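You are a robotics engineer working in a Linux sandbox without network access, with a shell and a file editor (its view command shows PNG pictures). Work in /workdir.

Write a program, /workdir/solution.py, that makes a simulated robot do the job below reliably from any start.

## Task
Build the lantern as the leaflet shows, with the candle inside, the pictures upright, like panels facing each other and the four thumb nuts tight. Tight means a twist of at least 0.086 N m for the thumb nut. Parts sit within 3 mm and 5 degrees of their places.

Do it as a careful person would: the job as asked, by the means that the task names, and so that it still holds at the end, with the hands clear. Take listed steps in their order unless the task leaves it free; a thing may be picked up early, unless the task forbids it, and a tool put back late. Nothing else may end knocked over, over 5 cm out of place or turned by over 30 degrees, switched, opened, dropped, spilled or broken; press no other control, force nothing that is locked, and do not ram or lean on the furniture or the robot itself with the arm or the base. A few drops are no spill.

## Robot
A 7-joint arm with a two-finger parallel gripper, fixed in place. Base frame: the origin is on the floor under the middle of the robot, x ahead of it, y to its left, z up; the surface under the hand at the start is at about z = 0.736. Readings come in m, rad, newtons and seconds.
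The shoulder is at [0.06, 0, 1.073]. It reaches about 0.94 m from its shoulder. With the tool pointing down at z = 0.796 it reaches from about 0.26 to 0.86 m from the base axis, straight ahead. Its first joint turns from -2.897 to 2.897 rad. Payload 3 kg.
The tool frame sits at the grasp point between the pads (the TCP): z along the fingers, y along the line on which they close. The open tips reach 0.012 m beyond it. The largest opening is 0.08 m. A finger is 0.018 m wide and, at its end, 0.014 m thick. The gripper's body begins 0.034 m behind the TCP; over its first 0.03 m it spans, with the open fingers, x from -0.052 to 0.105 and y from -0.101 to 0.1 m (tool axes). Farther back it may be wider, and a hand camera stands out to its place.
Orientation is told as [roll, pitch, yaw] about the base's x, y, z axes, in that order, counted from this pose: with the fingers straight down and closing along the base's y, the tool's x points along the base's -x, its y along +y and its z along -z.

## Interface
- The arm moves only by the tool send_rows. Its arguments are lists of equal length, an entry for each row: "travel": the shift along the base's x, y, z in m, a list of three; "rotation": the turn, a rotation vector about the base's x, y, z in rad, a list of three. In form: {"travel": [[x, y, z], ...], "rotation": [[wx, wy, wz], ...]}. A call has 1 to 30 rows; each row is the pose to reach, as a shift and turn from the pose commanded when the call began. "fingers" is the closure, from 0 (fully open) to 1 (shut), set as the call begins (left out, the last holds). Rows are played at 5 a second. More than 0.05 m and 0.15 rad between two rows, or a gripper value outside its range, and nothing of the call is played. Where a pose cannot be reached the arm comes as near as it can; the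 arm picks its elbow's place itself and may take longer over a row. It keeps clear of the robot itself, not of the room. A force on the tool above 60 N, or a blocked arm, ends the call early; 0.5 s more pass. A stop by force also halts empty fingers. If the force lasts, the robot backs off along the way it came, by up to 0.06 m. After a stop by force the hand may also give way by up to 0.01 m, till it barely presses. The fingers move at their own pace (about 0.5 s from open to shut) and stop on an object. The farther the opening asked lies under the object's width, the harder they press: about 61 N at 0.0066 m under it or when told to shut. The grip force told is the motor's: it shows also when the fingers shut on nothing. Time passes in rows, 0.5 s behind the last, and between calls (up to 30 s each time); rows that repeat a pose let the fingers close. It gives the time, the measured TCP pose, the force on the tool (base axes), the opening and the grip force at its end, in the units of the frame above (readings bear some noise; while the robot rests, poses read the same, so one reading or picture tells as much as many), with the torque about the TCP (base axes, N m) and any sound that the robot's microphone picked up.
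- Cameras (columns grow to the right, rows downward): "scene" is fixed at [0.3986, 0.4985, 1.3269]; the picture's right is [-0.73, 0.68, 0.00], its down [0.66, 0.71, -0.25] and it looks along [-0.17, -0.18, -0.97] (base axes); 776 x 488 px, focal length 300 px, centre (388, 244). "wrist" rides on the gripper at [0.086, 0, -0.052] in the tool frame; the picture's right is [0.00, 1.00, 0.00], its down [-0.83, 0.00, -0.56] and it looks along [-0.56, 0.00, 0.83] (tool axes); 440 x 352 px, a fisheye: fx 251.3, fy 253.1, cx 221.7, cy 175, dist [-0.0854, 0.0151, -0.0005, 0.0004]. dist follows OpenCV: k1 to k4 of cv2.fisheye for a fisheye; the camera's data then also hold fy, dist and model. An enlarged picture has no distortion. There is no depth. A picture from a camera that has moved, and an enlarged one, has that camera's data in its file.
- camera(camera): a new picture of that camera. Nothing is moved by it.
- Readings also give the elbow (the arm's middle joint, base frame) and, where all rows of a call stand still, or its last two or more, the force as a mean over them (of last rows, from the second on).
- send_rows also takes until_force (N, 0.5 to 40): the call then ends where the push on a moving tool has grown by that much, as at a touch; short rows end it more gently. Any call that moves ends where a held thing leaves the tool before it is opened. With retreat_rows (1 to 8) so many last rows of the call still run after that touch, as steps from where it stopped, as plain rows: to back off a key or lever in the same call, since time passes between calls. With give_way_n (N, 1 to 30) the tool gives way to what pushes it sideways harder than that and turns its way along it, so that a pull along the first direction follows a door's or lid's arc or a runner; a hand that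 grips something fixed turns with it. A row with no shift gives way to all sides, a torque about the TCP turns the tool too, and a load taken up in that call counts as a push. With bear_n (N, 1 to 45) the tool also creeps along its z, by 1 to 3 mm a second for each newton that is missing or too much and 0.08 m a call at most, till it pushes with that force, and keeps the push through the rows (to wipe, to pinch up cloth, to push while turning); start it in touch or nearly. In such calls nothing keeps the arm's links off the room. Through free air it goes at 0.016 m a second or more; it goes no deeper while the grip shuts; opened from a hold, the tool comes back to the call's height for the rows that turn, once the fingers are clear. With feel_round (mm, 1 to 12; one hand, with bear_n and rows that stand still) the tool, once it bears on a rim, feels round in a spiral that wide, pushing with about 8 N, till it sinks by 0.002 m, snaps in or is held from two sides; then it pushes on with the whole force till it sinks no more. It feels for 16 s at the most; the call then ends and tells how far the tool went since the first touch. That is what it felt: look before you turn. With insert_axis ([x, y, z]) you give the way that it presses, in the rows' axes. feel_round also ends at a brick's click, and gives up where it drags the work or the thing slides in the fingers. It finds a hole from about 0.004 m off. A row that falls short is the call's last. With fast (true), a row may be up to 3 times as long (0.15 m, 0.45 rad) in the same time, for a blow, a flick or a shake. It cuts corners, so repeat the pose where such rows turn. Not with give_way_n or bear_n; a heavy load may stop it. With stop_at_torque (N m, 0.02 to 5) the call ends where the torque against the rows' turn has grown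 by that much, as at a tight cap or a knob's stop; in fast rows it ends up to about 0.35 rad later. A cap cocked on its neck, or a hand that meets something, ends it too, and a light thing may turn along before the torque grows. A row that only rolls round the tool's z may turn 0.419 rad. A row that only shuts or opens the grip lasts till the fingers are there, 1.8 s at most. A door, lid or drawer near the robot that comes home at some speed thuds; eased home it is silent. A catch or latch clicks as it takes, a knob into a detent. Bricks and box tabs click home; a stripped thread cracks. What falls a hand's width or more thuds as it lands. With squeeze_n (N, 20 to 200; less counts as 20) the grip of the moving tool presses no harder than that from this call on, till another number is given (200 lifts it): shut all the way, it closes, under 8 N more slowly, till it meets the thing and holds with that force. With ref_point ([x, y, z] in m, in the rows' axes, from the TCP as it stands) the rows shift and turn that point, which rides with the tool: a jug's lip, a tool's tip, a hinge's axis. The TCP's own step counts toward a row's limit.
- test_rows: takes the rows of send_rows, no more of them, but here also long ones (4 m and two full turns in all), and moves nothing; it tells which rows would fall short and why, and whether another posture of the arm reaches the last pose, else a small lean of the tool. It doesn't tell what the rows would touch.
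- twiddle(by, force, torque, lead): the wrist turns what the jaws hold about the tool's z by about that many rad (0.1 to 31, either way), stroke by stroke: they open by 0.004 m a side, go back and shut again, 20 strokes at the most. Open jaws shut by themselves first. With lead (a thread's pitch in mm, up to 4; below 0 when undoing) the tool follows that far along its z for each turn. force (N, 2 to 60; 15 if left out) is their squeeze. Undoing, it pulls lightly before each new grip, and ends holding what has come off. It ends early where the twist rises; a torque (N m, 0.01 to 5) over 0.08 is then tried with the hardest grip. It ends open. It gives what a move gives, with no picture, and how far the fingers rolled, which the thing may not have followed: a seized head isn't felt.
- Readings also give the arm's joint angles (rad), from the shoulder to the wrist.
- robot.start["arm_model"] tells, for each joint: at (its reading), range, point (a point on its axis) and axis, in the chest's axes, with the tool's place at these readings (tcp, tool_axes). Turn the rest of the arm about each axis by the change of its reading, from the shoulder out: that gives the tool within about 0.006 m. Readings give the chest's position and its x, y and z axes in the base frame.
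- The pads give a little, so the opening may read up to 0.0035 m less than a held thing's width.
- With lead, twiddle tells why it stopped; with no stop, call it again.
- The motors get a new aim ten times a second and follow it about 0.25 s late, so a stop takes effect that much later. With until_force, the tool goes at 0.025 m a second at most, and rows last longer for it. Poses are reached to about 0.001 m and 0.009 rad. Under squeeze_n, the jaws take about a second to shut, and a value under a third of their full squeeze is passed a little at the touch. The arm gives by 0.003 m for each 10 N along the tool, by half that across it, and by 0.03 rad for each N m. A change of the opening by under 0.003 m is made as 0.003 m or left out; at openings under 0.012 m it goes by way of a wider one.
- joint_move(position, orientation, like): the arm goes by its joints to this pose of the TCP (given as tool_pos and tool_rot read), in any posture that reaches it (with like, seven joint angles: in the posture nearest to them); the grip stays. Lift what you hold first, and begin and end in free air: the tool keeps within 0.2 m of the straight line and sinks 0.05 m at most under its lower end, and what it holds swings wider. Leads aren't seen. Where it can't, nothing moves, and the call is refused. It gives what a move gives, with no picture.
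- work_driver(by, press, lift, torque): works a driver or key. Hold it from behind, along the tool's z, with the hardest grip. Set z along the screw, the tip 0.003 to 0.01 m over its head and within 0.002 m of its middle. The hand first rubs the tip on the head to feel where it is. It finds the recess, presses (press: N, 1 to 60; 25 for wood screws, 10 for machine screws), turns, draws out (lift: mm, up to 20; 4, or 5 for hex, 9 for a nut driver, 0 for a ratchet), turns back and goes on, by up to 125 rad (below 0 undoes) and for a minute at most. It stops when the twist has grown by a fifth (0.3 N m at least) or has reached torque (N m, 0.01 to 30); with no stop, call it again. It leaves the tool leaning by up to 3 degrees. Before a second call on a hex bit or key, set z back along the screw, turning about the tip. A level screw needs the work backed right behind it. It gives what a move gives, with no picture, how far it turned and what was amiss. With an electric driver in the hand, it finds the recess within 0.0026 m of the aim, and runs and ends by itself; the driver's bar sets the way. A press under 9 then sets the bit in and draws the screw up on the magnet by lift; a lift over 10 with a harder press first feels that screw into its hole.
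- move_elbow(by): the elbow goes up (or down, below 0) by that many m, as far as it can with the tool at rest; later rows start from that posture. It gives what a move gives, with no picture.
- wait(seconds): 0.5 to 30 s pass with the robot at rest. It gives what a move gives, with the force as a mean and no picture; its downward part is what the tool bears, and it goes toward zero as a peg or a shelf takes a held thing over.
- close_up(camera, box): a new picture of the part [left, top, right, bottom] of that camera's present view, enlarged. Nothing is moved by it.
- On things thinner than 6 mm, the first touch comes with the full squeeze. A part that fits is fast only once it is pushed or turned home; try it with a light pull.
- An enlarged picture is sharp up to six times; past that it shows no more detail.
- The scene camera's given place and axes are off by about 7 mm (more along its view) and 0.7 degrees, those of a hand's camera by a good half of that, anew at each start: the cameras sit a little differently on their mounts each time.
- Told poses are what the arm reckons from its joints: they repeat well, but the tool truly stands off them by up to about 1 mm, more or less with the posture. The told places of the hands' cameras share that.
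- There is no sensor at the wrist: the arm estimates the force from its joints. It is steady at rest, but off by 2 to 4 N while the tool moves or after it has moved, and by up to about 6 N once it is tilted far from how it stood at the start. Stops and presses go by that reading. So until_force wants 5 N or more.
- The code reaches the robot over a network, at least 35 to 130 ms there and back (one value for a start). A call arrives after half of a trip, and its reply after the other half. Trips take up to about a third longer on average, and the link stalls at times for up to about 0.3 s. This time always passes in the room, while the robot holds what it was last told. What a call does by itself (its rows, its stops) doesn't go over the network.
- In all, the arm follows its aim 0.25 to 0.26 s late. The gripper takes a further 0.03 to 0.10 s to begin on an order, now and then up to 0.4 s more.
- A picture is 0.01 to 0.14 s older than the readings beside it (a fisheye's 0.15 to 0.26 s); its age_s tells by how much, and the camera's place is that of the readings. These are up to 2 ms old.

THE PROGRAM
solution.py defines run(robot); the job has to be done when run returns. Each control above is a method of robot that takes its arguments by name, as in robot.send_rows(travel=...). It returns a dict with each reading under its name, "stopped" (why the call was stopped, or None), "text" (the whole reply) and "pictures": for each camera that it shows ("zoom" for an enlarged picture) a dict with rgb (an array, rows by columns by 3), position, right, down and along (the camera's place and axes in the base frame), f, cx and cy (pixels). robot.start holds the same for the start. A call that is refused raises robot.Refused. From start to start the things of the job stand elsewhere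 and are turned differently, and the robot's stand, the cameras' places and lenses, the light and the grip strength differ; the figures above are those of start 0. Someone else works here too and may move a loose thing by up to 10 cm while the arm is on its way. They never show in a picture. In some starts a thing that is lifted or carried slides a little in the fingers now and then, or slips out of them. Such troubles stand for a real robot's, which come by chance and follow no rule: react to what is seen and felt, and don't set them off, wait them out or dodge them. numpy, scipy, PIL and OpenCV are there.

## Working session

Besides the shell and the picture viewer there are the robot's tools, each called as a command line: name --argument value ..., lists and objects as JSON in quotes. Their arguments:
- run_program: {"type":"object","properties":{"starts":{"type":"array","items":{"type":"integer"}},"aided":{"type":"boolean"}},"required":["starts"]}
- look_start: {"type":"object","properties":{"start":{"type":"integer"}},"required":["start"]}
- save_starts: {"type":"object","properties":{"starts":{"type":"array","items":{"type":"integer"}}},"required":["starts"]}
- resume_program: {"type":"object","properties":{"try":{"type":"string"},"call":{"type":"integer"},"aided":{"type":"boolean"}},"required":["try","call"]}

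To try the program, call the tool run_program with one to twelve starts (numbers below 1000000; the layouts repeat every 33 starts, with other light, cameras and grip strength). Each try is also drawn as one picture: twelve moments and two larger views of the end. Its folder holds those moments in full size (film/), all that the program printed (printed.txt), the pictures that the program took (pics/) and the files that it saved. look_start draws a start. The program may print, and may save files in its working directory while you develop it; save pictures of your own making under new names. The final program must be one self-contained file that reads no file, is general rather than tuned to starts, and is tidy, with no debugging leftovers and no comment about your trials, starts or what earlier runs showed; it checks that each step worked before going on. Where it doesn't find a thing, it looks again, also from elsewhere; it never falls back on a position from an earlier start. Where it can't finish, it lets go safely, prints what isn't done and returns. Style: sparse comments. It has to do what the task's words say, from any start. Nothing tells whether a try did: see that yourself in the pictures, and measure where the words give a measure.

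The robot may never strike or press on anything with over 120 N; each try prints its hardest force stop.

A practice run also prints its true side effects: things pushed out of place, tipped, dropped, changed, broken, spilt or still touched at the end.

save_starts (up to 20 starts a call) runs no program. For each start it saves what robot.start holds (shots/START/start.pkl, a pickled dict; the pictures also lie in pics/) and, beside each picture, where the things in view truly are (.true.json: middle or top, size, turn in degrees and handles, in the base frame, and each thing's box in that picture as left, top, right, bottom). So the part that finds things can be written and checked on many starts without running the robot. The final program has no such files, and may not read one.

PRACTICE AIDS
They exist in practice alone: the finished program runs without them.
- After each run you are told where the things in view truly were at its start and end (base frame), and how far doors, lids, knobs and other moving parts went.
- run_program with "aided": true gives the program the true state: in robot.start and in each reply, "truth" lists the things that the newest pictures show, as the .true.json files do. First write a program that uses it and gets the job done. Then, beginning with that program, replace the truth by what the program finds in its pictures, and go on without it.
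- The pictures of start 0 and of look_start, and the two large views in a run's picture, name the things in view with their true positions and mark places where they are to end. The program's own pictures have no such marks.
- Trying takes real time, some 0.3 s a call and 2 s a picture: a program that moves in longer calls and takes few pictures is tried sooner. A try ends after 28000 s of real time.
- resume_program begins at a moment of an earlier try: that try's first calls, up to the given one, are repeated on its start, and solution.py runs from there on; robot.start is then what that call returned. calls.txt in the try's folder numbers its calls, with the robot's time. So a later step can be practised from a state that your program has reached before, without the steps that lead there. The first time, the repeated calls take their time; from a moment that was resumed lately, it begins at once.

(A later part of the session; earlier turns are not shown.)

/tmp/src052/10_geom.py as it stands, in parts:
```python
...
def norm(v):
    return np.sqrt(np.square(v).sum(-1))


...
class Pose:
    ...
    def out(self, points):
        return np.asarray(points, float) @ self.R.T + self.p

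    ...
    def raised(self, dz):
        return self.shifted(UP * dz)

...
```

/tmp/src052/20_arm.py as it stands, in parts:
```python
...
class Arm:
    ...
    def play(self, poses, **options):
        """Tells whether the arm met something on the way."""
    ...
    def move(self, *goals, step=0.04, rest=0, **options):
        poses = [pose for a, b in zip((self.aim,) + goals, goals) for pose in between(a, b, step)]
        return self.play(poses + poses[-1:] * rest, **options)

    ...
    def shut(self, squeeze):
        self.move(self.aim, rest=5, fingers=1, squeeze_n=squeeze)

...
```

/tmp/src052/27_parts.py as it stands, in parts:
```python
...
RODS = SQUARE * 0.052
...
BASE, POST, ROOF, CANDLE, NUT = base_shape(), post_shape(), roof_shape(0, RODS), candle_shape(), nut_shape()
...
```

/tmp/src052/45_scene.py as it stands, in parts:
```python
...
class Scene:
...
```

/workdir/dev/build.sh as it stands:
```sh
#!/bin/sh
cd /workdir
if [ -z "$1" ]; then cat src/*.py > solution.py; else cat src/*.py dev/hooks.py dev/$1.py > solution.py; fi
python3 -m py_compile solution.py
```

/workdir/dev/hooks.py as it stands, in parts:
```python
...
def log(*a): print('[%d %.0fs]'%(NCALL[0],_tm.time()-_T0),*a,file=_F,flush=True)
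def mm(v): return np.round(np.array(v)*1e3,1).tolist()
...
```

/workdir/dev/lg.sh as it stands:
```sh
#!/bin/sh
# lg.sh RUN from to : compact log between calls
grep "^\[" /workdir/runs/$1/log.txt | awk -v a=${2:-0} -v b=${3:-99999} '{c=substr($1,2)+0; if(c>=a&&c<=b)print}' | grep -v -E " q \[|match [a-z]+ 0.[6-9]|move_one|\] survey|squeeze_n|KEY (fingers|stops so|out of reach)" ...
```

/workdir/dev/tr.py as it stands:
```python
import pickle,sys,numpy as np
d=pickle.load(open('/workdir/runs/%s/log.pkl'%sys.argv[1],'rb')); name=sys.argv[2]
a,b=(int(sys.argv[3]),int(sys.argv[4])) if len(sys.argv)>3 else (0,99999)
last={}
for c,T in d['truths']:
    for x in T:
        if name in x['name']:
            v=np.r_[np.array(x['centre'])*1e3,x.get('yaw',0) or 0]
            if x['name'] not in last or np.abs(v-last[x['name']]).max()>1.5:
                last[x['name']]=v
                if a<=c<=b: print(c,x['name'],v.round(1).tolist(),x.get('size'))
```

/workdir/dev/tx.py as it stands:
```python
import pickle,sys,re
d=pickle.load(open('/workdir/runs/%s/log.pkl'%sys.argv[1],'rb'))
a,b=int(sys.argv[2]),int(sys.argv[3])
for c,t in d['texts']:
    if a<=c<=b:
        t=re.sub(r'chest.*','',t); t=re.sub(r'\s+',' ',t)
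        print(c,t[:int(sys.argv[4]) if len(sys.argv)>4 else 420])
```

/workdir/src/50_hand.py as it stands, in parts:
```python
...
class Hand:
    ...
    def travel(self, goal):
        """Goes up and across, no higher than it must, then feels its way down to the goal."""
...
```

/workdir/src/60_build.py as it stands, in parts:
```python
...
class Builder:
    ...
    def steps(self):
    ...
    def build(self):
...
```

```bash
cd /workdir && cat > dev/e11.py <<'E'
def main(robot):
    import os
    S=int(os.getcwd().split('start')[-1]); rng=np.random.default_rng(S+int(os.getcwd().split('/')[-1][:3]))
    arm=Arm(robot); b=Builder(arm,Scene(arm)); sc=b.scene; h=b.hand
    todo={CANDLE:0 if S%2==0 else -1,POST:rng.integers(3)}; travel=h.travel; play=arm.play; last=todo[POST]+1
    def drop_play(poses,**k):
        arm.play=play; n=max(3,int((len(poses)-4)*rng.uniform(.3,.85))); play(poses[:n]); log('INJECT',h.held.name,n,len(poses),mm(arm.tool.p))
        play(poses[n:n+3],fingers=1-(arm.opening+.006)/.08); arm.move(arm.aim.raised(.02),rest=3); arm.shut(200); return True
    def tr(goal):
        t=h.held
        if t and started and todo.get(t.shape,-1)==sum(o.shape is t.shape and o.host is sc.base for o in sc.things): todo[t.shape]=-1; arm.play=drop_play
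        travel(goal)
    h.travel=tr; steps=b.steps; started=[]
    def st():
        for s in steps():
            if s[0]=='candle': started.append(1)
            if s[0]=='nuts': continue
            if s[0]=='panels' or sum(p.host is sc.base for p in sc.posts)>=last and all(p.host for p in sc.posts): return
            yield s
    b.steps=st
    pb=b.pull_base
    def pull(site):
        r=pb(site)
        log('PULLED' if r else 'SITE','left %.0f'%(1e3*norm(site.out(RODS)-sc.base.pose.out(RODS)).max()))
        return r
    b.pull_base=pull
    b.build()
E
dev/build.sh e11
```

```text
(no output)
```

run_program --starts '[1185,1134,1136,1135,1161,1175,1180,1204,1130,1164,1176]' --aided true

```text
start 1185: the program ran to its end; ended at 3053 s after 1671 calls; force stops 0; side effects: lantern candle on the floor; picture: runs/053_start1185/film.png
truly, at the start (base frame, m): lantern base middle [0.631, -0.662, 0.827], turned -75.0 degrees; battery candle middle [0.386, -0.644, 0.779], turned 57.0 degrees; lantern roof middle [0.349, -0.44, 0.768], turned -84.0 degrees; grooved post middle [0.504, -0.415, 0.816], turned -74.0 degrees; red lantern panel middle [0.53, -0.515, 0.814], turned -74.0 degrees; grooved post middle [0.547, -0.403, 0.816], turned -74.0 degrees; cream lantern panel middle [0.574, -0.502, 0.814], turned -74.0 degrees; grooved post middle [0.591, -0.391, 0.816], turned -74.0 degrees; red lantern panel middle [0.617, -0.49, 0.814], turned -74.0 degrees; grooved post middle [0.634, -0.378, 0.816], turned -74.0 degrees; cream lantern panel middle [0.66, -0.478, 0.814], turned -74.0 degrees; thumb nut middle [0.382, -0.697, 0.755], turned -174.0 degrees; thumb nut middle [0.443, -0.387, 0.755], turned 113.0 degrees; thumb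 nut middle [0.468, -0.727, 0.755], turned 33.0 degrees; thumb nut middle [0.471, -0.683, 0.755], turned 86.0 degrees; clay teapot middle [0.348, -0.289, 0.769], turned -84.0 degrees
truly, at the end (base frame, m): lantern base middle [0.408, -0.704, 0.827], turned 179.0 degrees; lantern roof middle [0.349, -0.44, 0.768], turned -84.0 degrees; grooved post middle [0.356, -0.756, 0.828], turned -91.0 degrees; red lantern panel middle [0.526, -0.51, 0.814], turned -76.0 degrees; grooved post middle [0.547, -0.397, 0.816], turned -62.0 degrees; cream lantern panel middle [0.57, -0.499, 0.814], turned -76.0 degrees; grooved post middle [0.591, -0.387, 0.816], turned -76.0 degrees; red lantern panel middle [0.614, -0.487, 0.814], turned -76.0 degrees; grooved post middle [0.635, -0.376, 0.816], turned -76.0 degrees; cream lantern panel middle [0.657, -0.477, 0.814], turned -76.0 degrees; thumb nut middle [0.58, -0.622, 0.755], turned 3.0 degrees; thumb nut middle [0.443, -0.387, 0.755], turned 113.0 degrees; thumb nut middle [0.457, -0.475, 0.755], turned -146.0 degrees; thumb nut middle [0.31, -0.343, 0.755], turned 150.0 degrees; parts rack middle [0.585, -0.458, 0.762], turned -76.0 degrees; small pitcher middle [0.436, -0.312, 0.773], turned -84.0 degrees
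Not done: posts (the base is not where it was).

start 1134: the program ran to its end; ended at 785 s after 451 calls; force stops 0; side effects: none; picture: runs/053_start1134/film.png
truly, at the start (base frame, m): lantern base middle [0.644, 0.466, 0.831], turned -8.0 degrees; battery candle middle [0.771, 0.441, 0.783], turned 145.0 degrees; lantern roof middle [0.417, 0.37, 0.772], turned -95.0 degrees; grooved post middle [0.389, 0.504, 0.82], turned -4.0 degrees; red lantern panel middle [0.491, 0.495, 0.818], turned -4.0 degrees; grooved post middle [0.392, 0.549, 0.82], turned -4.0 degrees; cream lantern panel middle [0.494, 0.54, 0.818], turned -4.0 degrees; grooved post middle [0.395, 0.594, 0.82], turned -4.0 degrees; red lantern panel middle [0.498, 0.585, 0.818], turned -4.0 degrees; grooved post middle [0.398, 0.639, 0.82], turned -4.0 degrees; cream lantern panel middle [0.501, 0.63, 0.818], turned -4.0 degrees; thumb nut middle [0.564, 0.364, 0.759], turned 41.0 degrees; thumb nut middle [0.687, 0.587, 0.759], turned -65.0 degrees; thumb nut middle [0.757, 0.254, 0.759], turned -179.0 degrees; thumb nut middle [0.62, 0.291, 0.759], turned 78.0 degrees; small pitcher middle [0.297, 0.445, 0.778], turned -8.0 degrees
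truly, at the end (base frame, m): lantern base middle [0.662, 0.347, 0.831], turned 36.0 degrees; battery candle middle [0.906, 0.462, 0.769], turned 7.0 degrees; lantern roof middle [0.417, 0.37, 0.772], turned -95.0 degrees; grooved post middle [0.389, 0.504, 0.82], turned -4.0 degrees; red lantern panel middle [0.491, 0.495, 0.818], turned -4.0 degrees; grooved post middle [0.392, 0.549, 0.82], turned -4.0 degrees; cream lantern panel middle [0.494, 0.54, 0.818], turned -4.0 degrees; grooved post middle [0.395, 0.594, 0.82], turned -4.0 degrees; red lantern panel middle [0.498, 0.585, 0.818], turned -4.0 degrees; grooved post middle [0.398, 0.639, 0.82], turned -4.0 degrees; cream lantern panel middle [0.501, 0.63, 0.818], turned -4.0 degrees; thumb nut middle [0.522, 0.372, 0.759], turned 87.0 degrees; thumb nut middle [0.687, 0.587, 0.759], turned -65.0 degrees; thumb nut middle [0.757, 0.254, 0.759], turned -179.0 degrees; thumb nut middle [0.532, 0.315, 0.759], turned 116.0 degrees; parts rack middle [0.461, 0.566, 0.766], turned -4.0 degrees
Not done: candle, posts (there is no way to take a candle).

start 1136: the program ran to its end; ended at 953 s after 545 calls; force stops 0; side effects: none; picture: runs/053_start1136/film.png
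truly, at the start (base frame, m): lantern base middle [0.573, 0.616, 0.82], turned 2.0 degrees; battery candle middle [0.491, 0.475, 0.772], turned 97.0 degrees; lantern roof middle [0.372, 0.389, 0.762], turned -2.0 degrees; grooved post middle [0.31, 0.543, 0.81], turned 3.0 degrees; red lantern panel middle [0.413, 0.547, 0.807], turned 3.0 degrees; grooved post middle [0.307, 0.588, 0.81], turned 3.0 degrees; cream lantern panel middle [0.41, 0.592, 0.807], turned 3.0 degrees; grooved post middle [0.305, 0.633, 0.81], turned 3.0 degrees; red lantern panel middle [0.408, 0.637, 0.807], turned 3.0 degrees; grooved post middle [0.302, 0.678, 0.81], turned 3.0 degrees; cream lantern panel middle [0.405, 0.682, 0.807], turned 3.0 degrees; thumb nut middle [0.561, 0.439, 0.748], turned -36.0 degrees; thumb nut middle [0.556, 0.384, 0.748], turned 1.0 degrees; thumb nut middle [0.577, 0.329, 0.748], turned -107.0 degrees; thumb nut middle [0.71, 0.508, 0.748], turned -84.0 degrees; clay teapot middle [0.166, 0.375, 0.762], turned -1.0 degrees
truly, at the end (base frame, m): lantern base middle [0.585, 0.456, 0.82], turned -33.0 degrees; battery candle middle [0.255, 0.478, 0.758], turned -172.0 degrees; lantern roof middle [0.372, 0.389, 0.762], turned -2.0 degrees; grooved post middle [0.31, 0.543, 0.81], turned 3.0 degrees; red lantern panel middle [0.413, 0.547, 0.807], turned 3.0 degrees; grooved post middle [0.307, 0.588, 0.81], turned 3.0 degrees; cream lantern panel middle [0.41, 0.592, 0.807], turned 3.0 degrees; grooved post middle [0.305, 0.633, 0.81], turned 3.0 degrees; red lantern panel middle [0.408, 0.637, 0.807], turned 3.0 degrees; grooved post middle [0.302, 0.678, 0.81], turned 3.0 degrees; cream lantern panel middle [0.405, 0.682, 0.807], turned 3.0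 degrees; thumb nut middle [0.489, 0.345, 0.748], turned 148.0 degrees; thumb nut middle [0.414, 0.495, 0.748], turned -176.0 degrees; thumb nut middle [0.665, 0.354, 0.748], turned 130.0 degrees; thumb nut middle [0.729, 0.314, 0.748], turned -23.0 degrees; parts rack middle [0.374, 0.615, 0.756], turned 3.0 degrees
Not done: candle, posts (there is no way to take a candle).

start 1135: the program ran to its end; ended at 1327 s after 734 calls; force stops 0; side effects: none; picture: runs/053_start1135/film.png
truly, at the start (base frame, m): lantern base middle [0.619, 0.612, 0.83], turned 172.0 degrees; battery candle middle [0.647, 0.459, 0.782], turned -62.0 degrees; lantern roof middle [0.353, 0.452, 0.771], turned -9.0 degrees; grooved post middle [0.307, 0.575, 0.819], turned 15.0 degrees; red lantern panel middle [0.407, 0.6, 0.817], turned 15.0 degrees; grooved post middle [0.295, 0.619, 0.819], turned 15.0 degrees; cream lantern panel middle [0.395, 0.644, 0.817], turned 15.0 degrees; grooved post middle [0.283, 0.662, 0.819], turned 15.0 degrees; red lantern panel middle [0.383, 0.687, 0.817], turned 15.0 degrees; grooved post middle [0.272, 0.706, 0.819], turned 15.0 degrees; cream lantern panel middle [0.372, 0.731, 0.817], turned 15.0 degrees; thumb nut middle [0.491, 0.485, 0.758], turned -172.0 degrees; thumb nut middle [0.478, 0.531, 0.758], turned 48.0 degrees; thumb nut middle [0.534, 0.439, 0.758], turned 29.0 degrees; thumb nut middle [0.578, 0.472, 0.758], turned 30.0 degrees; clay teapot middle [0.174, 0.412, 0.772], turned 5.0 degrees
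truly, at the end (base frame, m): lantern base middle [0.55, 0.492, 0.83], turned 166.0 degrees; battery candle middle [0.55, 0.492, 0.802], turned 148.0 degrees; lantern roof middle [0.353, 0.452, 0.771], turned -9.0 degrees; grooved post middle [0.386, 0.563, 0.759], turned 87.0 degrees; red lantern panel middle [0.406, 0.603, 0.817], turned 15.0 degrees; grooved post middle [0.613, 0.53, 0.831], turned 76.0 degrees; cream lantern panel middle [0.395, 0.647, 0.817], turned 15.0 degrees; grooved post middle [0.512, 0.556, 0.831], turned 76.0 degrees; red lantern panel middle [0.383, 0.691, 0.817], turned 15.0 degrees; grooved post middle [0.587, 0.428, 0.831], turned 75.0 degrees; cream lantern panel middle [0.371, 0.734, 0.817], turned 15.0 degrees; thumb nut middle [0.482, 0.395, 0.758], turned -27.0 degrees; thumb nut middle [0.733, 0.439, 0.758], turned 175.0 degrees; thumb nut middle [0.243, 0.414, 0.758], turned -124.0 degrees; thumb nut middle [0.411, 0.545, 0.758], turned 28.0 degrees; parts rack middle [0.355, 0.66, 0.765], turned 15.0 degrees
Not done: posts (the hand met something at the post).

start 1161: the program ran to its end; ended at 3889 s after 1788 calls; force stops 0; side effects: none; picture: runs/053_start1161/film.png
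truly, at the start (base frame, m): lantern base middle [0.435, -0.742, 0.828], turned -14.0 degrees; battery candle middle [0.252, -0.636, 0.78], turned -85.0 degrees; lantern roof middle [0.264, -0.457, 0.769], turned 78.0 degrees; grooved post middle [0.398, -0.455, 0.817], turned -92.0 degrees; red lantern panel middle [0.392, -0.558, 0.815], turned -92.0 degrees; grooved post middle [0.443, -0.457, 0.817], turned -92.0 degrees; cream lantern panel middle [0.437, -0.56, 0.815], turned -92.0 degrees; grooved post middle [0.488, -0.459, 0.817], turned -92.0 degrees; red lantern panel middle [0.482, -0.561, 0.815], turned -92.0 degrees; grooved post middle [0.533, -0.46, 0.817], turned -92.0 degrees; cream lantern panel middle [0.527, -0.563, 0.815], turned -92.0 degrees; thumb nut middle [0.171, -0.643, 0.756], turned 85.0 degrees; thumb nut middle [0.327, -0.707, 0.756], turned 138.0 degrees; thumb nut middle [0.268, -0.737, 0.756], turned 88.0 degrees; thumb nut middle [0.153, -0.74, 0.756], turned 174.0 degrees; small pitcher middle [0.352, -0.309, 0.774], turned -100.0 degrees
truly, at the end (base frame, m): lantern base middle [0.275, -0.662, 0.828], turned 1.0 degrees; battery candle middle [0.275, -0.662, 0.8], turned 174.0 degrees; lantern roof middle [0.264, -0.457, 0.769], turned 78.0 degrees; grooved post middle [0.329, -0.713, 0.829], turned -179.0 degrees; red lantern panel middle [0.392, -0.558, 0.815], turned -92.0 degrees; grooved post middle [0.303, -0.625, 0.871], turned -172.0 degrees; cream lantern panel middle [0.437, -0.56, 0.815], turned -92.0 degrees; grooved post middle [0.488, -0.459, 0.817], turned -92.0 degrees; red lantern panel middle [0.482, -0.561, 0.815], turned -92.0 degrees; grooved post middle [0.533, -0.46, 0.817], turned -92.0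 degrees; cream lantern panel middle [0.527, -0.563, 0.815], turned -92.0 degrees; thumb nut middle [0.171, -0.643, 0.756], turned 85.0 degrees; thumb nut middle [0.213, -0.551, 0.756], turned -4.0 degrees; thumb nut middle [0.303, -0.353, 0.756], turned -26.0 degrees; thumb nut middle [0.153, -0.74, 0.756], turned 174.0 degrees; parts rack middle [0.463, -0.526, 0.763], turned -92.0 degrees
Not done: posts (a post was not found).

start 1175: the program ran to its end; ended at 994 s after 529 calls; force stops 0; side effects: none; picture: runs/053_start1175/film.png
truly, at the start (base frame, m): lantern base middle [0.433, -0.723, 0.825], turned -98.0 degrees; battery candle middle [0.262, -0.73, 0.777], turned 10.0 degrees; lantern roof middle [0.28, -0.497, 0.766], turned -91.0 degrees; grooved post middle [0.406, -0.415, 0.814], turned -80.0 degrees; red lantern panel middle [0.423, -0.516, 0.812], turned -80.0 degrees; grooved post middle [0.45, -0.407, 0.814], turned -80.0 degrees; cream lantern panel middle [0.467, -0.508, 0.812], turned -80.0 degrees; grooved post middle [0.495, -0.399, 0.814], turned -80.0 degrees; red lantern panel middle [0.511, -0.501, 0.812], turned -80.0 degrees; grooved post middle [0.539, -0.391, 0.814], turned -80.0 degrees; cream lantern panel middle [0.555, -0.493, 0.812], turned -80.0 degrees; thumb nut middle [0.191, -0.74, 0.753], turned -35.0 degrees; thumb nut middle [0.328, -0.648, 0.753], turned 55.0 degrees; thumb nut middle [0.319, -0.754, 0.753], turned 129.0 degrees; thumb nut middle [0.283, -0.62, 0.753], turned 157.0 degrees; clay teapot middle [0.278, -0.258, 0.767], turned -95.0 degrees
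truly, at the end (base frame, m): lantern base middle [0.288, -0.674, 0.825], turned -74.0 degrees; battery candle middle [0.288, -0.673, 0.797], turned -65.0 degrees; lantern roof middle [0.28, -0.497, 0.766], turned -91.0 degrees; grooved post middle [0.352, -0.71, 0.826], turned -164.0 degrees; red lantern panel middle [0.471, -0.491, 0.812], turned -74.0 degrees; grooved post middle [0.252, -0.738, 0.826], turned -164.0 degrees; cream lantern panel middle [0.515, -0.479, 0.812], turned -74.0 degrees; grooved post middle [0.323, -0.61, 0.826], turned 16.0 degrees; red lantern panel middle [0.558, -0.468, 0.812], turned -74.0 degrees; grooved post middle [0.57, -0.356, 0.814], turned -76.0 degrees; cream lantern panel middle [0.602, -0.456, 0.812], turned -74.0 degrees; thumb nut middle [0.191, -0.74, 0.753], turned -35.0 degrees; thumb nut middle [0.235, -0.392, 0.753], turned 0.0 degrees; thumb nut middle [0.244, -0.332, 0.753], turned 120.0 degrees; thumb nut middle [0.514, -0.631, 0.753], turned 151.0 degrees; parts rack middle [0.524, -0.44, 0.76], turned -74.0 degrees
The lantern is built and its four nuts are tight.

start 1180: the program ran to its end; ended at 2321 s after 1237 calls; force stops 0; side effects: none; picture: runs/053_start1180/film.png
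truly, at the start (base frame, m): lantern base middle [0.583, 0.112, 0.815], turned -76.0 degrees; battery candle middle [0.382, 0.092, 0.767], turned -35.0 degrees; lantern roof middle [0.428, 0.261, 0.757], turned -95.0 degrees; grooved post middle [0.548, 0.379, 0.805], turned -78.0 degrees; red lantern panel middle [0.568, 0.278, 0.802], turned -78.0 degrees; grooved post middle [0.592, 0.388, 0.805], turned -78.0 degrees; cream lantern panel middle [0.612, 0.287, 0.802], turned -78.0 degrees; grooved post middle [0.636, 0.397, 0.805], turned -78.0 degrees; red lantern panel middle [0.656, 0.296, 0.802], turned -78.0 degrees; grooved post middle [0.68, 0.407, 0.805], turned -78.0 degrees; cream lantern panel middle [0.7, 0.306, 0.802], turned -78.0 degrees; thumb nut middle [0.54, -0.015, 0.743], turned 59.0 degrees; thumb nut middle [0.732, 0.198, 0.743], turned 80.0 degrees; thumb nut middle [0.472, 0.148, 0.743], turned -153.0 degrees; thumb nut middle [0.59, -0.012, 0.743], turned 126.0 degrees; small pitcher middle [0.442, 0.426, 0.762], turned -76.0 degrees
truly, at the end (base frame, m): lantern base middle [0.662, 0.022, 0.815], turned -82.0 degrees; battery candle middle [0.468, 0.063, 0.753], turned 30.0 degrees; lantern roof middle [0.428, 0.261, 0.757], turned -95.0 degrees; grooved post middle [0.548, 0.379, 0.805], turned -78.0 degrees; red lantern panel middle [0.568, 0.278, 0.802], turned -78.0 degrees; grooved post middle [0.592, 0.388, 0.805], turned -78.0 degrees; cream lantern panel middle [0.612, 0.287, 0.802], turned -78.0 degrees; grooved post middle [0.636, 0.397, 0.805], turned -78.0 degrees; red lantern panel middle [0.656, 0.296, 0.802], turned -78.0 degrees; grooved post middle [0.68, 0.407, 0.805], turned -78.0 degrees; cream lantern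 panel middle [0.7, 0.306, 0.802], turned -78.0 degrees; thumb nut middle [0.49, -0.04, 0.743], turned -55.0 degrees; thumb nut middle [0.732, 0.198, 0.743], turned 80.0 degrees; thumb nut middle [0.472, 0.148, 0.743], turned -153.0 degrees; thumb nut middle [0.555, -0.067, 0.743], turned 45.0 degrees; parts rack middle [0.628, 0.326, 0.751], turned -78.0 degrees
Not done: candle, posts (there is no way to take a candle).

start 1204: the program ran to its end; ended at 3643 s after 1751 calls; force stops 0; side effects: lantern candle on the floor; picture: runs/053_start1204/film.png
truly, at the start (base frame, m): lantern base middle [0.671, 0.61, 0.828], turned -14.0 degrees; battery candle middle [0.525, 0.566, 0.78], turned -10.0 degrees; lantern roof middle [0.407, 0.436, 0.769], turned -1.0 degrees; grooved post middle [0.3, 0.57, 0.817], turned -8.0 degrees; red lantern panel middle [0.402, 0.554, 0.815], turned -8.0 degrees; grooved post middle [0.306, 0.614, 0.817], turned -8.0 degrees; cream lantern panel middle [0.408, 0.599, 0.815], turned -8.0 degrees; grooved post middle [0.312, 0.659, 0.817], turned -8.0 degrees; red lantern panel middle [0.414, 0.643, 0.815], turned -8.0 degrees; grooved post middle [0.318, 0.704, 0.817], turned -8.0 degrees; cream lantern panel middle [0.42, 0.688, 0.815], turned -8.0 degrees; thumb nut middle [0.308, 0.426, 0.756], turned 99.0 degrees; thumb nut middle [0.697, 0.394, 0.756], turned -39.0 degrees; thumb nut middle [0.621, 0.451, 0.756], turned 124.0 degrees; thumb nut middle [0.646, 0.372, 0.756], turned -162.0 degrees; clay teapot middle [0.194, 0.408, 0.77], turned -1.0 degrees
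truly, at the end (base frame, m): lantern base middle [0.581, 0.438, 0.828], turned -1.0 degrees; battery candle middle [0.73, -0.653, 0.026], turned 50.0 degrees; lantern roof middle [0.407, 0.436, 0.769], turned -1.0 degrees; grooved post middle [0.3, 0.57, 0.817], turned -8.0 degrees; red lantern panel middle [0.402, 0.554, 0.815], turned -8.0 degrees; grooved post middle [0.306, 0.614, 0.817], turned -8.0 degrees; cream lantern panel middle [0.408, 0.599, 0.815], turned -8.0 degrees; grooved post middle [0.312, 0.659, 0.817], turned -8.0 degrees; red lantern panel middle [0.414, 0.643, 0.815], turned -8.0 degrees; grooved post middle [0.318, 0.704, 0.817], turned -8.0 degrees; cream lantern panel middle [0.42, 0.688, 0.815], turned -8.0 degrees; thumb nut middle [0.308, 0.426, 0.756], turned 99.0 degrees; thumb nut middle [0.697, 0.394, 0.756], turned -39.0 degrees; thumb nut middle [0.506, 0.59, 0.756], turned -116.0 degrees; thumb nut middle [0.711, 0.357, 0.756], turned 34.0 degrees; parts rack middle [0.376, 0.627, 0.763], turned -8.0 degrees
Not done: candle, posts (a candle was not found).

start 1130: the program ran to its end; ended at 530 s after 296 calls; force stops 0; side effects: none; picture: runs/053_start1130/film.png
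truly, at the start (base frame, m): lantern base middle [0.568, 0.453, 0.812], turned 141.0 degrees; battery candle middle [0.627, 0.305, 0.764], turned -117.0 degrees; lantern roof middle [0.31, 0.414, 0.754], turned 153.0 degrees; grooved post middle [0.323, 0.581, 0.802], turned -32.0 degrees; red lantern panel middle [0.409, 0.524, 0.799], turned -32.0 degrees; grooved post middle [0.347, 0.619, 0.802], turned -32.0 degrees; cream lantern panel middle [0.433, 0.562, 0.799], turned -32.0 degrees; grooved post middle [0.371, 0.657, 0.802], turned -32.0 degrees; red lantern panel middle [0.457, 0.601, 0.799], turned -32.0 degrees; grooved post middle [0.395, 0.695, 0.802], turned -32.0 degrees; cream lantern panel middle [0.481, 0.639, 0.799], turned -32.0 degrees; thumb nut middle [0.676, 0.541, 0.74], turned -94.0 degrees; thumb nut middle [0.458, 0.331, 0.74], turned 74.0 degrees; thumb nut middle [0.542, 0.249, 0.74], turned 48.0 degrees; thumb nut middle [0.485, 0.27, 0.74], turned -145.0 degrees; clay teapot middle [0.149, 0.493, 0.754], turned -31.0 degrees
truly, at the end (base frame, m): lantern base middle [0.593, 0.353, 0.812], turned 172.0 degrees; battery candle middle [0.593, 0.353, 0.784], turned -110.0 degrees; lantern roof middle [0.31, 0.414, 0.754], turned 153.0 degrees; grooved post middle [0.651, 0.398, 0.814], turned 82.0 degrees; red lantern panel middle [0.409, 0.524, 0.799], turned -32.0 degrees; grooved post middle [0.347, 0.619, 0.802], turned -32.0 degrees; cream lantern panel middle [0.433, 0.562, 0.799], turned -32.0 degrees; grooved post middle [0.371, 0.657, 0.802], turned -32.0 degrees; red lantern panel middle [0.457, 0.601, 0.799], turned -32.0 degrees; grooved post middle [0.395, 0.695, 0.802], turned -32.0 degrees; cream lantern panel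 middle [0.481, 0.639, 0.799], turned -32.0 degrees; thumb nut middle [0.676, 0.541, 0.74], turned -94.0 degrees; thumb nut middle [0.458, 0.331, 0.74], turned 74.0 degrees; thumb nut middle [0.542, 0.249, 0.74], turned 48.0 degrees; thumb nut middle [0.405, 0.341, 0.74], turned -120.0 degrees; tea towel middle [0.831, 0.249, 0.751], its own corners [[0.876, 0.327, 0.734], [0.932, 0.249, 0.732], [0.907, 0.271, 0.766], [0.739, 0.224, 0.733]], 25% lying open
The lantern is built and its four nuts are tight.

start 1164: the program ran to its end; ended at 5305 s after 2225 calls; force stops 0; side effects: none; picture: runs/053_start1164/film.png
truly, at the start (base frame, m): lantern base middle [0.675, 0.522, 0.83], turned -5.0 degrees; battery candle middle [0.661, 0.394, 0.782], turned 59.0 degrees; lantern roof middle [0.461, 0.396, 0.771], turned -6.0 degrees; grooved post middle [0.359, 0.514, 0.819], turned 8.0 degrees; red lantern panel middle [0.461, 0.527, 0.817], turned 8.0 degrees; grooved post middle [0.353, 0.558, 0.819], turned 8.0 degrees; cream lantern panel middle [0.455, 0.571, 0.817], turned 8.0 degrees; grooved post middle [0.346, 0.603, 0.819], turned 8.0 degrees; red lantern panel middle [0.448, 0.616, 0.817], turned 8.0 degrees; grooved post middle [0.34, 0.647, 0.819], turned 8.0 degrees; cream lantern panel middle [0.442, 0.66, 0.817], turned 8.0 degrees; thumb nut middle [0.335, 0.362, 0.758], turned -167.0 degrees; thumb nut middle [0.313, 0.427, 0.758], turned -83.0 degrees; thumb nut middle [0.553, 0.598, 0.758], turned -144.0 degrees; thumb nut middle [0.724, 0.396, 0.758], turned 138.0 degrees; clay teapot middle [0.236, 0.368, 0.772], turned 3.0 degrees
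truly, at the end (base frame, m): lantern base middle [0.635, 0.388, 0.83], turned -1.0 degrees; battery candle middle [0.392, 0.481, 0.772], turned 126.0 degrees; lantern roof middle [0.461, 0.396, 0.771], turned -6.0 degrees; grooved post middle [0.359, 0.514, 0.819], turned 18.0 degrees; red lantern panel middle [0.462, 0.527, 0.817], turned 8.0 degrees; grooved post middle [0.353, 0.558, 0.819], turned 8.0 degrees; cream lantern panel middle [0.455, 0.573, 0.817], turned 8.0 degrees; grooved post middle [0.346, 0.603, 0.819], turned 8.0 degrees; red lantern panel middle [0.448, 0.616, 0.817], turned 8.0 degrees; grooved post middle [0.34, 0.647, 0.819], turned 8.0 degrees; cream lantern panel middle [0.442, 0.66, 0.817], turned 8.0 degrees; thumb nut middle [0.335, 0.362, 0.758], turned -167.0 degrees; thumb nut middle [0.313, 0.427, 0.758], turned -83.0 degrees; thumb nut middle [0.553, 0.598, 0.758], turned -144.0 degrees; thumb nut middle [0.359, 0.42, 0.758], turned 60.0 degrees; small pitcher middle [0.263, 0.454, 0.776], turned 3.0 degrees
Not done: candle, posts (a candle was not found).

start 1176: the program ran to its end; ended at 841 s after 486 calls; force stops 0; side effects: none; picture: runs/053_start1176/film.png
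truly, at the start (base frame, m): lantern base middle [0.574, -0.431, 0.812], turned -86.0 degrees; battery candle middle [0.438, -0.598, 0.764], turned 24.0 degrees; lantern roof middle [0.389, -0.272, 0.754], turned -80.0 degrees; grooved post middle [0.508, -0.187, 0.802], turned -78.0 degrees; red lantern panel middle [0.529, -0.288, 0.799], turned -78.0 degrees; grooved post middle [0.552, -0.177, 0.802], turned -78.0 degrees; cream lantern panel middle [0.573, -0.278, 0.799], turned -78.0 degrees; grooved post middle [0.596, -0.167, 0.802], turned -78.0 degrees; red lantern panel middle [0.617, -0.268, 0.799], turned -78.0 degrees; grooved post middle [0.64, -0.158, 0.802], turned -78.0 degrees; cream lantern panel middle [0.661, -0.259, 0.799], turned -78.0 degrees; thumb nut middle [0.319, -0.181, 0.74], turned 17.0 degrees; thumb nut middle [0.531, -0.583, 0.74], turned 166.0 degrees; thumb nut middle [0.588, -0.575, 0.74], turned 77.0 degrees; thumb nut middle [0.69, -0.543, 0.74], turned -79.0 degrees; tea set case middle [0.441, 0.138, 0.744], turned -80.0 degrees
truly, at the end (base frame, m): lantern base middle [0.435, -0.501, 0.812], turned -79.0 degrees; battery candle middle [0.435, -0.502, 0.784], turned 111.0 degrees; lantern roof middle [0.389, -0.272, 0.754], turned -80.0 degrees; grooved post middle [0.496, -0.543, 0.814], turned 11.0 degrees; red lantern panel middle [0.529, -0.288, 0.799], turned -78.0 degrees; grooved post middle [0.394, -0.562, 0.814], turned -79.0 degrees; cream lantern panel middle [0.573, -0.278, 0.799], turned -78.0 degrees; grooved post middle [0.596, -0.167, 0.802], turned -78.0 degrees; red lantern panel middle [0.617, -0.268, 0.799], turned -78.0 degrees; grooved post middle [0.64, -0.158, 0.802], turned -78.0 degrees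; cream lantern panel middle [0.661, -0.259, 0.799], turned -78.0 degrees; thumb nut middle [0.319, -0.181, 0.74], turned 17.0 degrees; thumb nut middle [0.602, -0.405, 0.74], turned -153.0 degrees; thumb nut middle [0.623, -0.485, 0.74], turned -30.0 degrees; thumb nut middle [0.66, -0.43, 0.74], turned 123.0 degrees; tea towel middle [0.606, -0.773, 0.75], its own corners [[0.694, -0.756, 0.734], [0.672, -0.85, 0.732], [0.673, -0.816, 0.765], [0.527, -0.72, 0.732]], 25% lying open
The lantern is built and its four nuts are tight.
```

```bash
cd /workdir; for r in runs/053_start*; do echo -n "${r##*start}: "; grep -E "PULLED|SITE|INJECT|TROUBLE" $r/log.txt | head -24 | sed -E 's/^\[([0-9]+) [0-9]+s\] +/\1:/; s/PULLED left /P/; s/SITE left /S/; s/TROUBLE [a-z_]+ /T:/; s/\[.*//' | cut -c1-36 | tr '\n' ' '; echo; done; timeout 100 python3 dev/tr.py 053_start1175 rack;  timeout 100 python3 dev/tr.py 053_start1185 candle | head -20; timeout 100 python3 dev/tr.py 053_start1185 rack
```

```text
1130: 100:P66 118:P9 118:S9 132:P4 132:S4 145:INJECT candle 4 18  148:T:the arm was stopped on its way 224:INJECT post 18 34  227:T:the arm was stopped on its way 
1134: 71:T:the nut is not where it was 143:P114 160:P52 174:P14 191:P13 205:P5 205:S5 218:INJECT candle 12 30  221:T:the arm was stopped on its way 250:T:there is no way to take a cand 278:T:there is no way to take a cand 307:T:there is no way to take a cand 335:T:there is no way to take a cand 363:T:there is no way to take a cand 391:T:there is no way to take a cand 419:T:there is no way to take a cand 448:T:there is no way to take a cand 
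1135: 177:P109 191:P48 205:P9 219:P5 219:S5 268:INJECT post 12 23  271:T:the arm was stopped on its way 410:T:there is no way to take a post 452:P3 452:S3 452:T:there is no way to take a post 492:T:the hand met something at the  527:T:the post is not where it was 568:T:the hand met something at the  607:T:the hand met something at the  646:T:the hand met something at the  690:T:the hand met something at the  731:T:the hand met something at the  
1136: 58:P5 58:S5 180:P169 198:P139 219:P78 239:P17 254:P9 268:P7 268:S7 282:INJECT candle 9 27  285:T:the arm was stopped on its way 331:P14 345:P10 345:S10 345:T:there is no way to take a cand 373:T:there is no way to take a cand 401:T:there is no way to take a cand 430:T:there is no way to take a cand 458:T:there is no way to take a cand 486:T:there is no way to take a cand 514:T:there is no way to take a cand 542:T:there is no way to take a cand 
1161: 134:P134 149:P81 163:P47 177:P23 191:P15 205:P3 205:S3 284:INJECT post 18 28  287:T:the arm was stopped on its way 470:T:a post was not found 659:T:a post was not found 841:T:a post was not found 1030:T:a post was not found 1219:T:a post was not found 1407:T:a post was not found 1596:T:a post was not found 1785:T:a post was not found 
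1164: 108:P90 124:P33 140:P7 140:S7 153:INJECT candle 15 29  156:T:the arm was stopped on its way 409:T:a candle was not found 668:T:a candle was not found 935:T:a candle was not found 1195:T:a candle was not found 1448:T:a candle was not found 1703:T:a candle was not found 1956:T:a candle was not found 2222:T:a candle was not found 
1175: 122:T:the arm was stopped on its way 191:P109 206:P44 222:P21 238:P7 238:S7 346:INJECT post 8 28  349:T:the arm was stopped on its way 404:T:a post does not go in 445:T:the arm was stopped on its way 
1176: 79:P139 97:P79 111:P39 125:P11 143:P2 143:S2 156:INJECT candle 7 14  159:T:the arm was stopped on its way 260:INJECT post 15 28  263:T:the arm was stopped on its way 352:T:the arm was stopped on its way 416:T:the arm was stopped on its way 
1180: 59:T:the nut is not where it was 127:P64 142:P11 159:P2 159:S2 170:INJECT candle 11 22  173:T:the arm was stopped on its way 308:T:there is no way to take a cand 448:T:there is no way to take a cand 587:T:there is no way to take a cand 713:T:there is no way to take a cand 844:T:there is no way to take a cand 972:T:there is no way to take a cand 1103:T:there is no way to take a can 1234:T:there is no way to take a can 
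1185: 104:P20 129:P16 146:P4 146:S4 261:P217 277:P163 291:P127 305:P72 319:P19 333:P8 344:T:the arm was stopped on its way 388:T:the arm was stopped on its way 432:P78 446:P21 460:P8 460:S8 500:P138 518:P87 534:P46 548:P12 564:P7 564:S7 580:P76 596:P44 
1204: 127:P144 143:P82 157:P40 171:P4 171:S4 182:INJECT candle 13 37  185:T:the arm was stopped on its way 361:T:a candle was not found 551:T:a candle was not found 754:T:a candle was not found 954:T:a candle was not found 1154:T:a candle was not found 1353:T:a candle was not found 1544:T:a candle was not found 1748:T:a candle was not found 
8 parts rack [485.0, -470.0, 760.0, -80.0] [0.18, 0.18, 0.033]
483 parts rack [523.0, -440.0, 760.0, -74.0] [0.18, 0.18, 0.033]
1 battery candle [386.0, -644.0, 779.0, 57.0] [0.038, 0.038, 0.066]
160 battery candle [386.0, -643.0, 808.0, 57.0] [0.038, 0.038, 0.066]
162 battery candle [387.0, -478.0, 859.0, -91.0] [0.038, 0.038, 0.066]
163 battery candle [388.0, -392.0, 859.0, -168.0] [0.038, 0.038, 0.066]
166 battery candle [388.0, -392.0, 806.0, -168.0] [0.038, 0.038, 0.066]
168 battery candle [388.0, -392.0, 796.0, -168.0] [0.038, 0.038, 0.066]
169 battery candle [389.0, -393.0, 787.0, -168.0] [0.038, 0.038, 0.066]
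729 battery candle [384.0, -530.0, 927.0, -40.0] [0.038, 0.038, 0.066]
730 battery candle [382.0, -629.0, 927.0, 52.0] [0.038, 0.038, 0.066]
731 battery candle [382.0, -629.0, 817.0, 52.0] [0.038, 0.038, 0.066]
735 battery candle [383.0, -629.0, 807.0, 52.0] [0.038, 0.038, 0.066]
739 battery candle [382.0, -629.0, 800.0, 52.0] [0.038, 0.038, 0.066]
837 battery candle [422.0, -659.0, 799.0, 45.0] [0.038, 0.038, 0.066]
853 battery candle [429.0, -661.0, 799.0, 44.0] [0.038, 0.038, 0.066]
893 battery candle [432.0, -664.0, 799.0, 45.0] [0.038, 0.038, 0.066]
895 battery candle [430.0, -663.0, 800.0, 45.0] [0.038, 0.038, 0.066]
896 battery candle [427.0, -660.0, 812.0, 45.0] [0.038, 0.038, 0.066]
897 battery candle [427.0, -660.0, 1004.0, 45.0] [0.038, 0.038, 0.066]
899 battery candle [427.0, -662.0, 1011.0, 45.0] [0.038, 0.038, 0.066]
900 battery candle [296.0, -486.0, 1028.0, -69.0] [0.038, 0.038, 0.066]
10 parts rack [588.0, -462.0, 762.0, -74.0] [0.18, 0.18, 0.033]
288 parts rack [586.0, -460.0, 762.0, -75.0] [0.18, 0.18, 0.033]
515 parts rack [585.0, -458.0, 762.0, -76.0] [0.18, 0.18, 0.033]
```

```bash
cd /workdir && W=130 dev/lg.sh 053_start1185 319 905 | grep -E "PULLED|SITE|TROUBLE|bring_base|plan base t|install|stop: s" | tr '\n' ';' | cut -c1-4200; echo; for r in "340 346" "385 388" "891 897"; do timeout 100 python3 dev/tx.py 053_start1185 $r 520 | sed -E 's/mean force: \[[^]]*\]//; s/ft_torque: \[[^]]*\]//;s/joint an.*z of: \[[^]]*\]//'; done
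```

```text
[319] PULLED left 19;[319] plan base tilt 0.00/0.00 clear 0.034/0.034;[333] PULLED left 8;[333] plan base tilt 0.00/0.00 clear 0.034/0.034;[344] TROUBLE pull_base the arm was stopped on its way;[375] bring_base;[375] plan base tilt 0.00/0.00 clear 0.034/0.034;[388] send_rows {'until_force': 15} stop: stopped in row 3: the held thing left the tool; th F [0.3 -0.2 2.3] w 0 ;[388] TROUBLE pull_base the arm was stopped on its way;[417] bring_base;[417] plan base tilt 0.00/0.00 clear 0.034/0.034;[432] PULLED left 78;[432] plan base tilt 0.10/0.10 clear 0.034/0.034;[446] PULLED left 21;[446] plan base tilt 0.00/0.00 clear 0.034/0.034;[460] PULLED left 8;[460] SITE left 8;[484] plan base tilt 0.10/0.10 clear 0.034/0.034;[500] PULLED left 138;[500] plan base tilt 0.00/0.00 clear 0.034/0.034;[518] PULLED left 87;[518] plan base tilt 0.20/0.20 clear 0.034/0.034;[534] PULLED left 46;[534] plan base tilt 0.00/0.00 clear 0.034/0.034;[548] PULLED left 12;[548] plan base tilt 0.00/0.00 clear 0.034/0.034;[564] PULLED left 7;[564] SITE left 7;[564] bring_base;[564] plan base tilt 0.00/0.00 clear 0.034/0.034;[580] PULLED left 76;[580] plan base tilt 0.40/0.40 clear 0.034/0.034;[596] PULLED left 44;[596] plan base tilt 0.10/0.10 clear 0.034/0.034;[610] PULLED left 11;[610] plan base tilt 0.20/0.20 clear 0.034/0.034;[624] PULLED left 5;[624] SITE left 5;[648] plan base tilt 0.00/0.00 clear 0.034/0.034;[663] PULLED left 96;[663] plan base tilt 0.20/0.20 clear 0.034/0.034;[679] PULLED left 35;[679] plan base tilt 0.00/0.00 clear 0.034/0.034;[696] PULLED left 13;[696] plan base tilt 0.00/0.00 clear 0.034/0.034;[716] PULLED left 4;[716] SITE left 4;[716] install;[747] fit#119 install CANDLE 0.81 [0.3 -0.1 0] [0 0 -0.2];[747] install;[783] fit#125 install POST 0.98 [0.4 -0.1 0] [0 0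 -1.4];[783] install;[797] TROUBLE install the arm was stopped on its way;[826] bring_base;[826] plan base tilt 0.00/0.00 clear 0.034/0.034;[840] PULLED left 85;[840] plan base tilt 0.00/0.00 clear 0.034/0.034;[853] TROUBLE pull_base the arm was stopped on its way;[882] bring_base;[882] plan base tilt 0.00/0.00 clear 0.034/0.034;[893] TROUBLE pull_base the arm was stopped on its way;

340 time: 596.9 tool_pos: [0.3466, -0.5754, 0.8937] tool_rot: [-0.002, -0.004, -0.173] contact_force: [-0.8, -0.6, 2.9]   grip_width: 0.02 finger_force: 0.0  
342 time: 599.0 tool_pos: [0.3465, -0.575, 0.8936] tool_rot: [0.0, -0.004, -0.173] contact_force: [-0.6, -0.1, 2.0]   grip_width: 0.0059 finger_force: 20.2  
344 time: 600.5 tool_pos: [0.3539, -0.5673, 0.8934] tool_rot: [0.0, -0.004, -0.169] contact_force: [-0.1, 3.9, 3.3]  grip_width: 0.0059 finger_force: 21.0  stopped in row 2: the force on the tool changed by as much as was asked; the commanded pose now lies on the row's line, as far along as the tool got
346 time: 602.0 tool_pos: [0.3524, -0.5689, 0.8933] tool_rot: [0.0, -0.004, -0.173] contact_force: [-2.4, 0.8, 2.8]   grip_width: 0.0159 finger_force: 0.1  
386 time: 671.4 tool_pos: [0.4051, -0.5948, 0.8924] tool_rot: [0.0, 0.006, -0.766] contact_force: [-2.6, 5.2, 2.3]   grip_width: 0.0059 finger_force: 20.8  
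388 time: 672.4 tool_pos: [0.4056, -0.5991, 0.8966] tool_rot: [-0.002, 0.002, -0.766] contact_force: [0.3, -0.2, 2.3]   grip_width: 0.0 finger_force: 16.6  stopped in row 3: the held thing left the tool; the commanded pose is now the measured one
891 time: 1471.5 tool_pos: [0.3887, -0.5975, 0.8932] tool_rot: [0.019, 0.0, 1.344] contact_force: [1.2, 1.8, 3.5]   grip_width: 0.0056 finger_force: 20.6  
893 time: 1472.8 tool_pos: [0.3925, -0.6012, 0.8933] tool_rot: [0.023, 0.0, 1.342] contact_force: [-0.5, -0.7, 3.1]  grip_width: 0.0059 finger_force: 21.4  stopped in row 1: the force on the tool changed by as much as was asked; the commanded pose now lies on the row's line, as far along as the tool got
895 time: 1474.3 tool_pos: [0.3934, -0.6014, 0.8934] tool_rot: [0.012, 0.0, 1.346] contact_force: [1.3, -0.7, -0.3]   grip_width: 0.0148 finger_force: 0.0  
896 time: 1475.9 tool_pos: [0.3919, -0.6009, 0.9082] tool_rot: [0.023, -0.019, 1.342] contact_force: [-1.7, -0.8, -13.1]   grip_width: 0.0155 finger_force: 0.0  
897 time: 1478.7 tool_pos: [0.3923, -0.6009, 1.1004] tool_rot: [0.023, -0.019, 1.342] contact_force: [-0.1, 1.2, -10.9]   grip_width: 0.0155 finger_force: 0.0  
```

```bash
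cd /workdir && for r in "1175 121 122" "1175 444 445" "1176 351 352" "1176 415 416"; do timeout 100 python3 dev/tx.py 053_start$r 520 | sed -E 's/mean force: \[[^]]*\]//; s/ft_torque: \[[^]]*\]//;s/joint an.*z of: \[[^]]*\]//'; done; dev/lg.sh 053_start1175 375 530 | grep -v -E "joint_move|SQUARE|sight|find$|match" | cut -c1-110 | head -70
```

```text
122 time: 264.6 tool_pos: [0.2817, -0.6194, 0.8681] tool_rot: [-0.005, 0.189, 1.429] contact_force: [0.6, -0.3, 0.3]  grip_width: 0.0 finger_force: 32.2  stopped in row 4: the held thing left the tool; the commanded pose is now the measured one
445 time: 832.9 tool_pos: [0.3194, -0.5387, 1.0365] tool_rot: [-0.002, -0.002, 0.739] contact_force: [-0.2, 0.3, 0.2]  grip_width: 0.0 finger_force: 33.3  heard: thud stopped in row 20: the held thing left the tool; the commanded pose is now the measured one
352 time: 620.9 tool_pos: [0.3528, -0.4238, 0.8781] tool_rot: [0.0, -0.002, 0.173] contact_force: [-1.3, -4.7, 0.5]  grip_width: 0.0058 finger_force: 40.0  stopped in row 1: the force on the tool changed by as much as was asked; the commanded pose now lies on the row's line, as far along as the tool got
416 time: 735.5 tool_pos: [0.3746, -0.4608, 0.8778] tool_rot: [-0.002, -0.007, -0.094] contact_force: [1.9, -2.5, -1.1]  grip_width: 0.0058 finger_force: 40.4  stopped in row 3: the force on the tool changed by as much as was asked; the commanded pose now lies on the row's line, as far along as the tool got
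[378] bring_base
[378] install
[378] plan post tilt 0.01/0.00 clear 0.004/0.008
[378] take post
[382] fit#60 take POST 0.47 [-0.4 0.6 -0] [-4.0 1.3 -59.7]
[386] LOWER short 0.4 at 0.1 [0 -0.8 0.4]
[392] fit#61 sense_grip POST 0.50 [0 -0.6 1.6] [-0.3 -47.5 5.2]
[392] fit#63 sense_grip POST 0.96 [0 0 -0] [0.8 -0.2 -5.0]
[392] GRIP post mid [-0.9 0 46.5] true-est [-0.9 -0.3 -0.2]
[394] fit#64 measure_base BASE 0.84 [0 -0.2 -0.4] [0.4 0.7 0.4]
[394] put_away
[394] plan post tilt 0.01/0.00 clear 0.034/0.034
[394] set_down
[397] fit#65 sense_grip POST 0.93 [-0.1 0 0] [-1.0 0.6 2.3]
[397] fit#67 sense_grip POST 0.93 [0 0 -0] [0 -0.1 0.4]
[397] GRIP post mid [-1.0 0 46.6] true-est [-0.2 -0.1 0.2]
[402] LOWER short 0.9 at 1.1 [0.5 -0.1 0.8]
[404] TROUBLE install a post does not go in
[404] recover
[406] look_again
[422] move_elbow {'by': 0.2} stop:  F [0.5 0.5 -0.7] w 0.0301 
[434] bring_base
[434] install
[434] plan post tilt 0.00/0.00 clear 0.034/0.008
[434] take post
[438] fit#68 take POST 0.88 [0.4 -0.8 -0] [-0.4 2.2 6.8]
[442] LOWER short -0.5 at -0.3 [0.8 0.4 0.6]
[445] send_rows {} stop: stopped in row 20: the held thing left the tool; the commanded pose is now the measur
[445] KEY heard thud
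[445] TROUBLE install the arm was stopped on its way
[445] recover
[448] look_again
[474] plan post None
[474] plan post tilt 0.19/0.19 clear 0.004/0.004
[474] take post
[478] fit#69 take POST 0.92 [0.5 -0.5 0] [0 0 -0.8]
[482] LOWER short -0.2 at -0.4 [1.0 0.8 0.6]
[486] fit#70 sense_grip POST 0.14 [-2.2 1.4 -2.0] [-1.0 -2.1 29.7]
[486] fit#72 sense_grip POST 0.59 [0 0.2 0.2] [5.7 14.0 -29.0]
[486] GRIP post mid [-61.5 -0.4 14.0] true-est [-1.6 4.0 4.9]
[486] plan post tilt 0.19/1.42 clear 0.004/0.034
[486] set_down
[491] fit#73 sense_grip POST 0.56 [0.1 0 -0] [2.8 4.3 -25.9]
[491] fit#75 sense_grip POST 0.85 [0.5 -0.1 -0.3] [-11.3 -32.9 -45.4]
[491] GRIP post mid [-62.7 4.2 18.0] true-est [-0.3 0.7 1.0]
[494] LOWER short 0.8 at 1.2 [-4.2 2.6 0.9]
[496] bring_base
[496] install
[496] plan post tilt 0.00/0.00 clear 0.034/0.008
[496] take post
[502] fit#76 take POST 0.90 [0 -0.5 0] [0 0.7 -8.8]
[506] LOWER short 0.2 at 0.5 [0 1.1 0.5]
[511] fit#77 sense_grip POST 0.88 [0 0.4 0.1] [-3.7 1.1 -0.3]
[511] fit#79 sense_grip POST 0.87 [0.1 0 -0.1] [-0.1 -0.6 0]
[511] GRIP post mid [0.5 0 55.1] true-est [-0.9 -0.3 0.6]
[513] fit#80 measure_base BASE 0.86 [0.5 -0.5 -0.6] [0.4 0.4 -0.9]
[517] ALIGNED tool-axes [0 0.1 -0.1] [2.9 0.3 3.5]
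[519] LOWER short -0.5 at -0.2 [0.2 -0.6 -0.3]
[521] LOWER short 0 at -0.2 [-0.3 -0.1 1.4]
[523] LOWER short 0.1 at -0.1 [0.9 -0.7 0.7]
[525] LOWER short 0.6 at 0.8 [0.8 -0.6 2.0]
[528] fit#81 install POST 0.90 [0 -0.3 0] [0 0 3.0]
```

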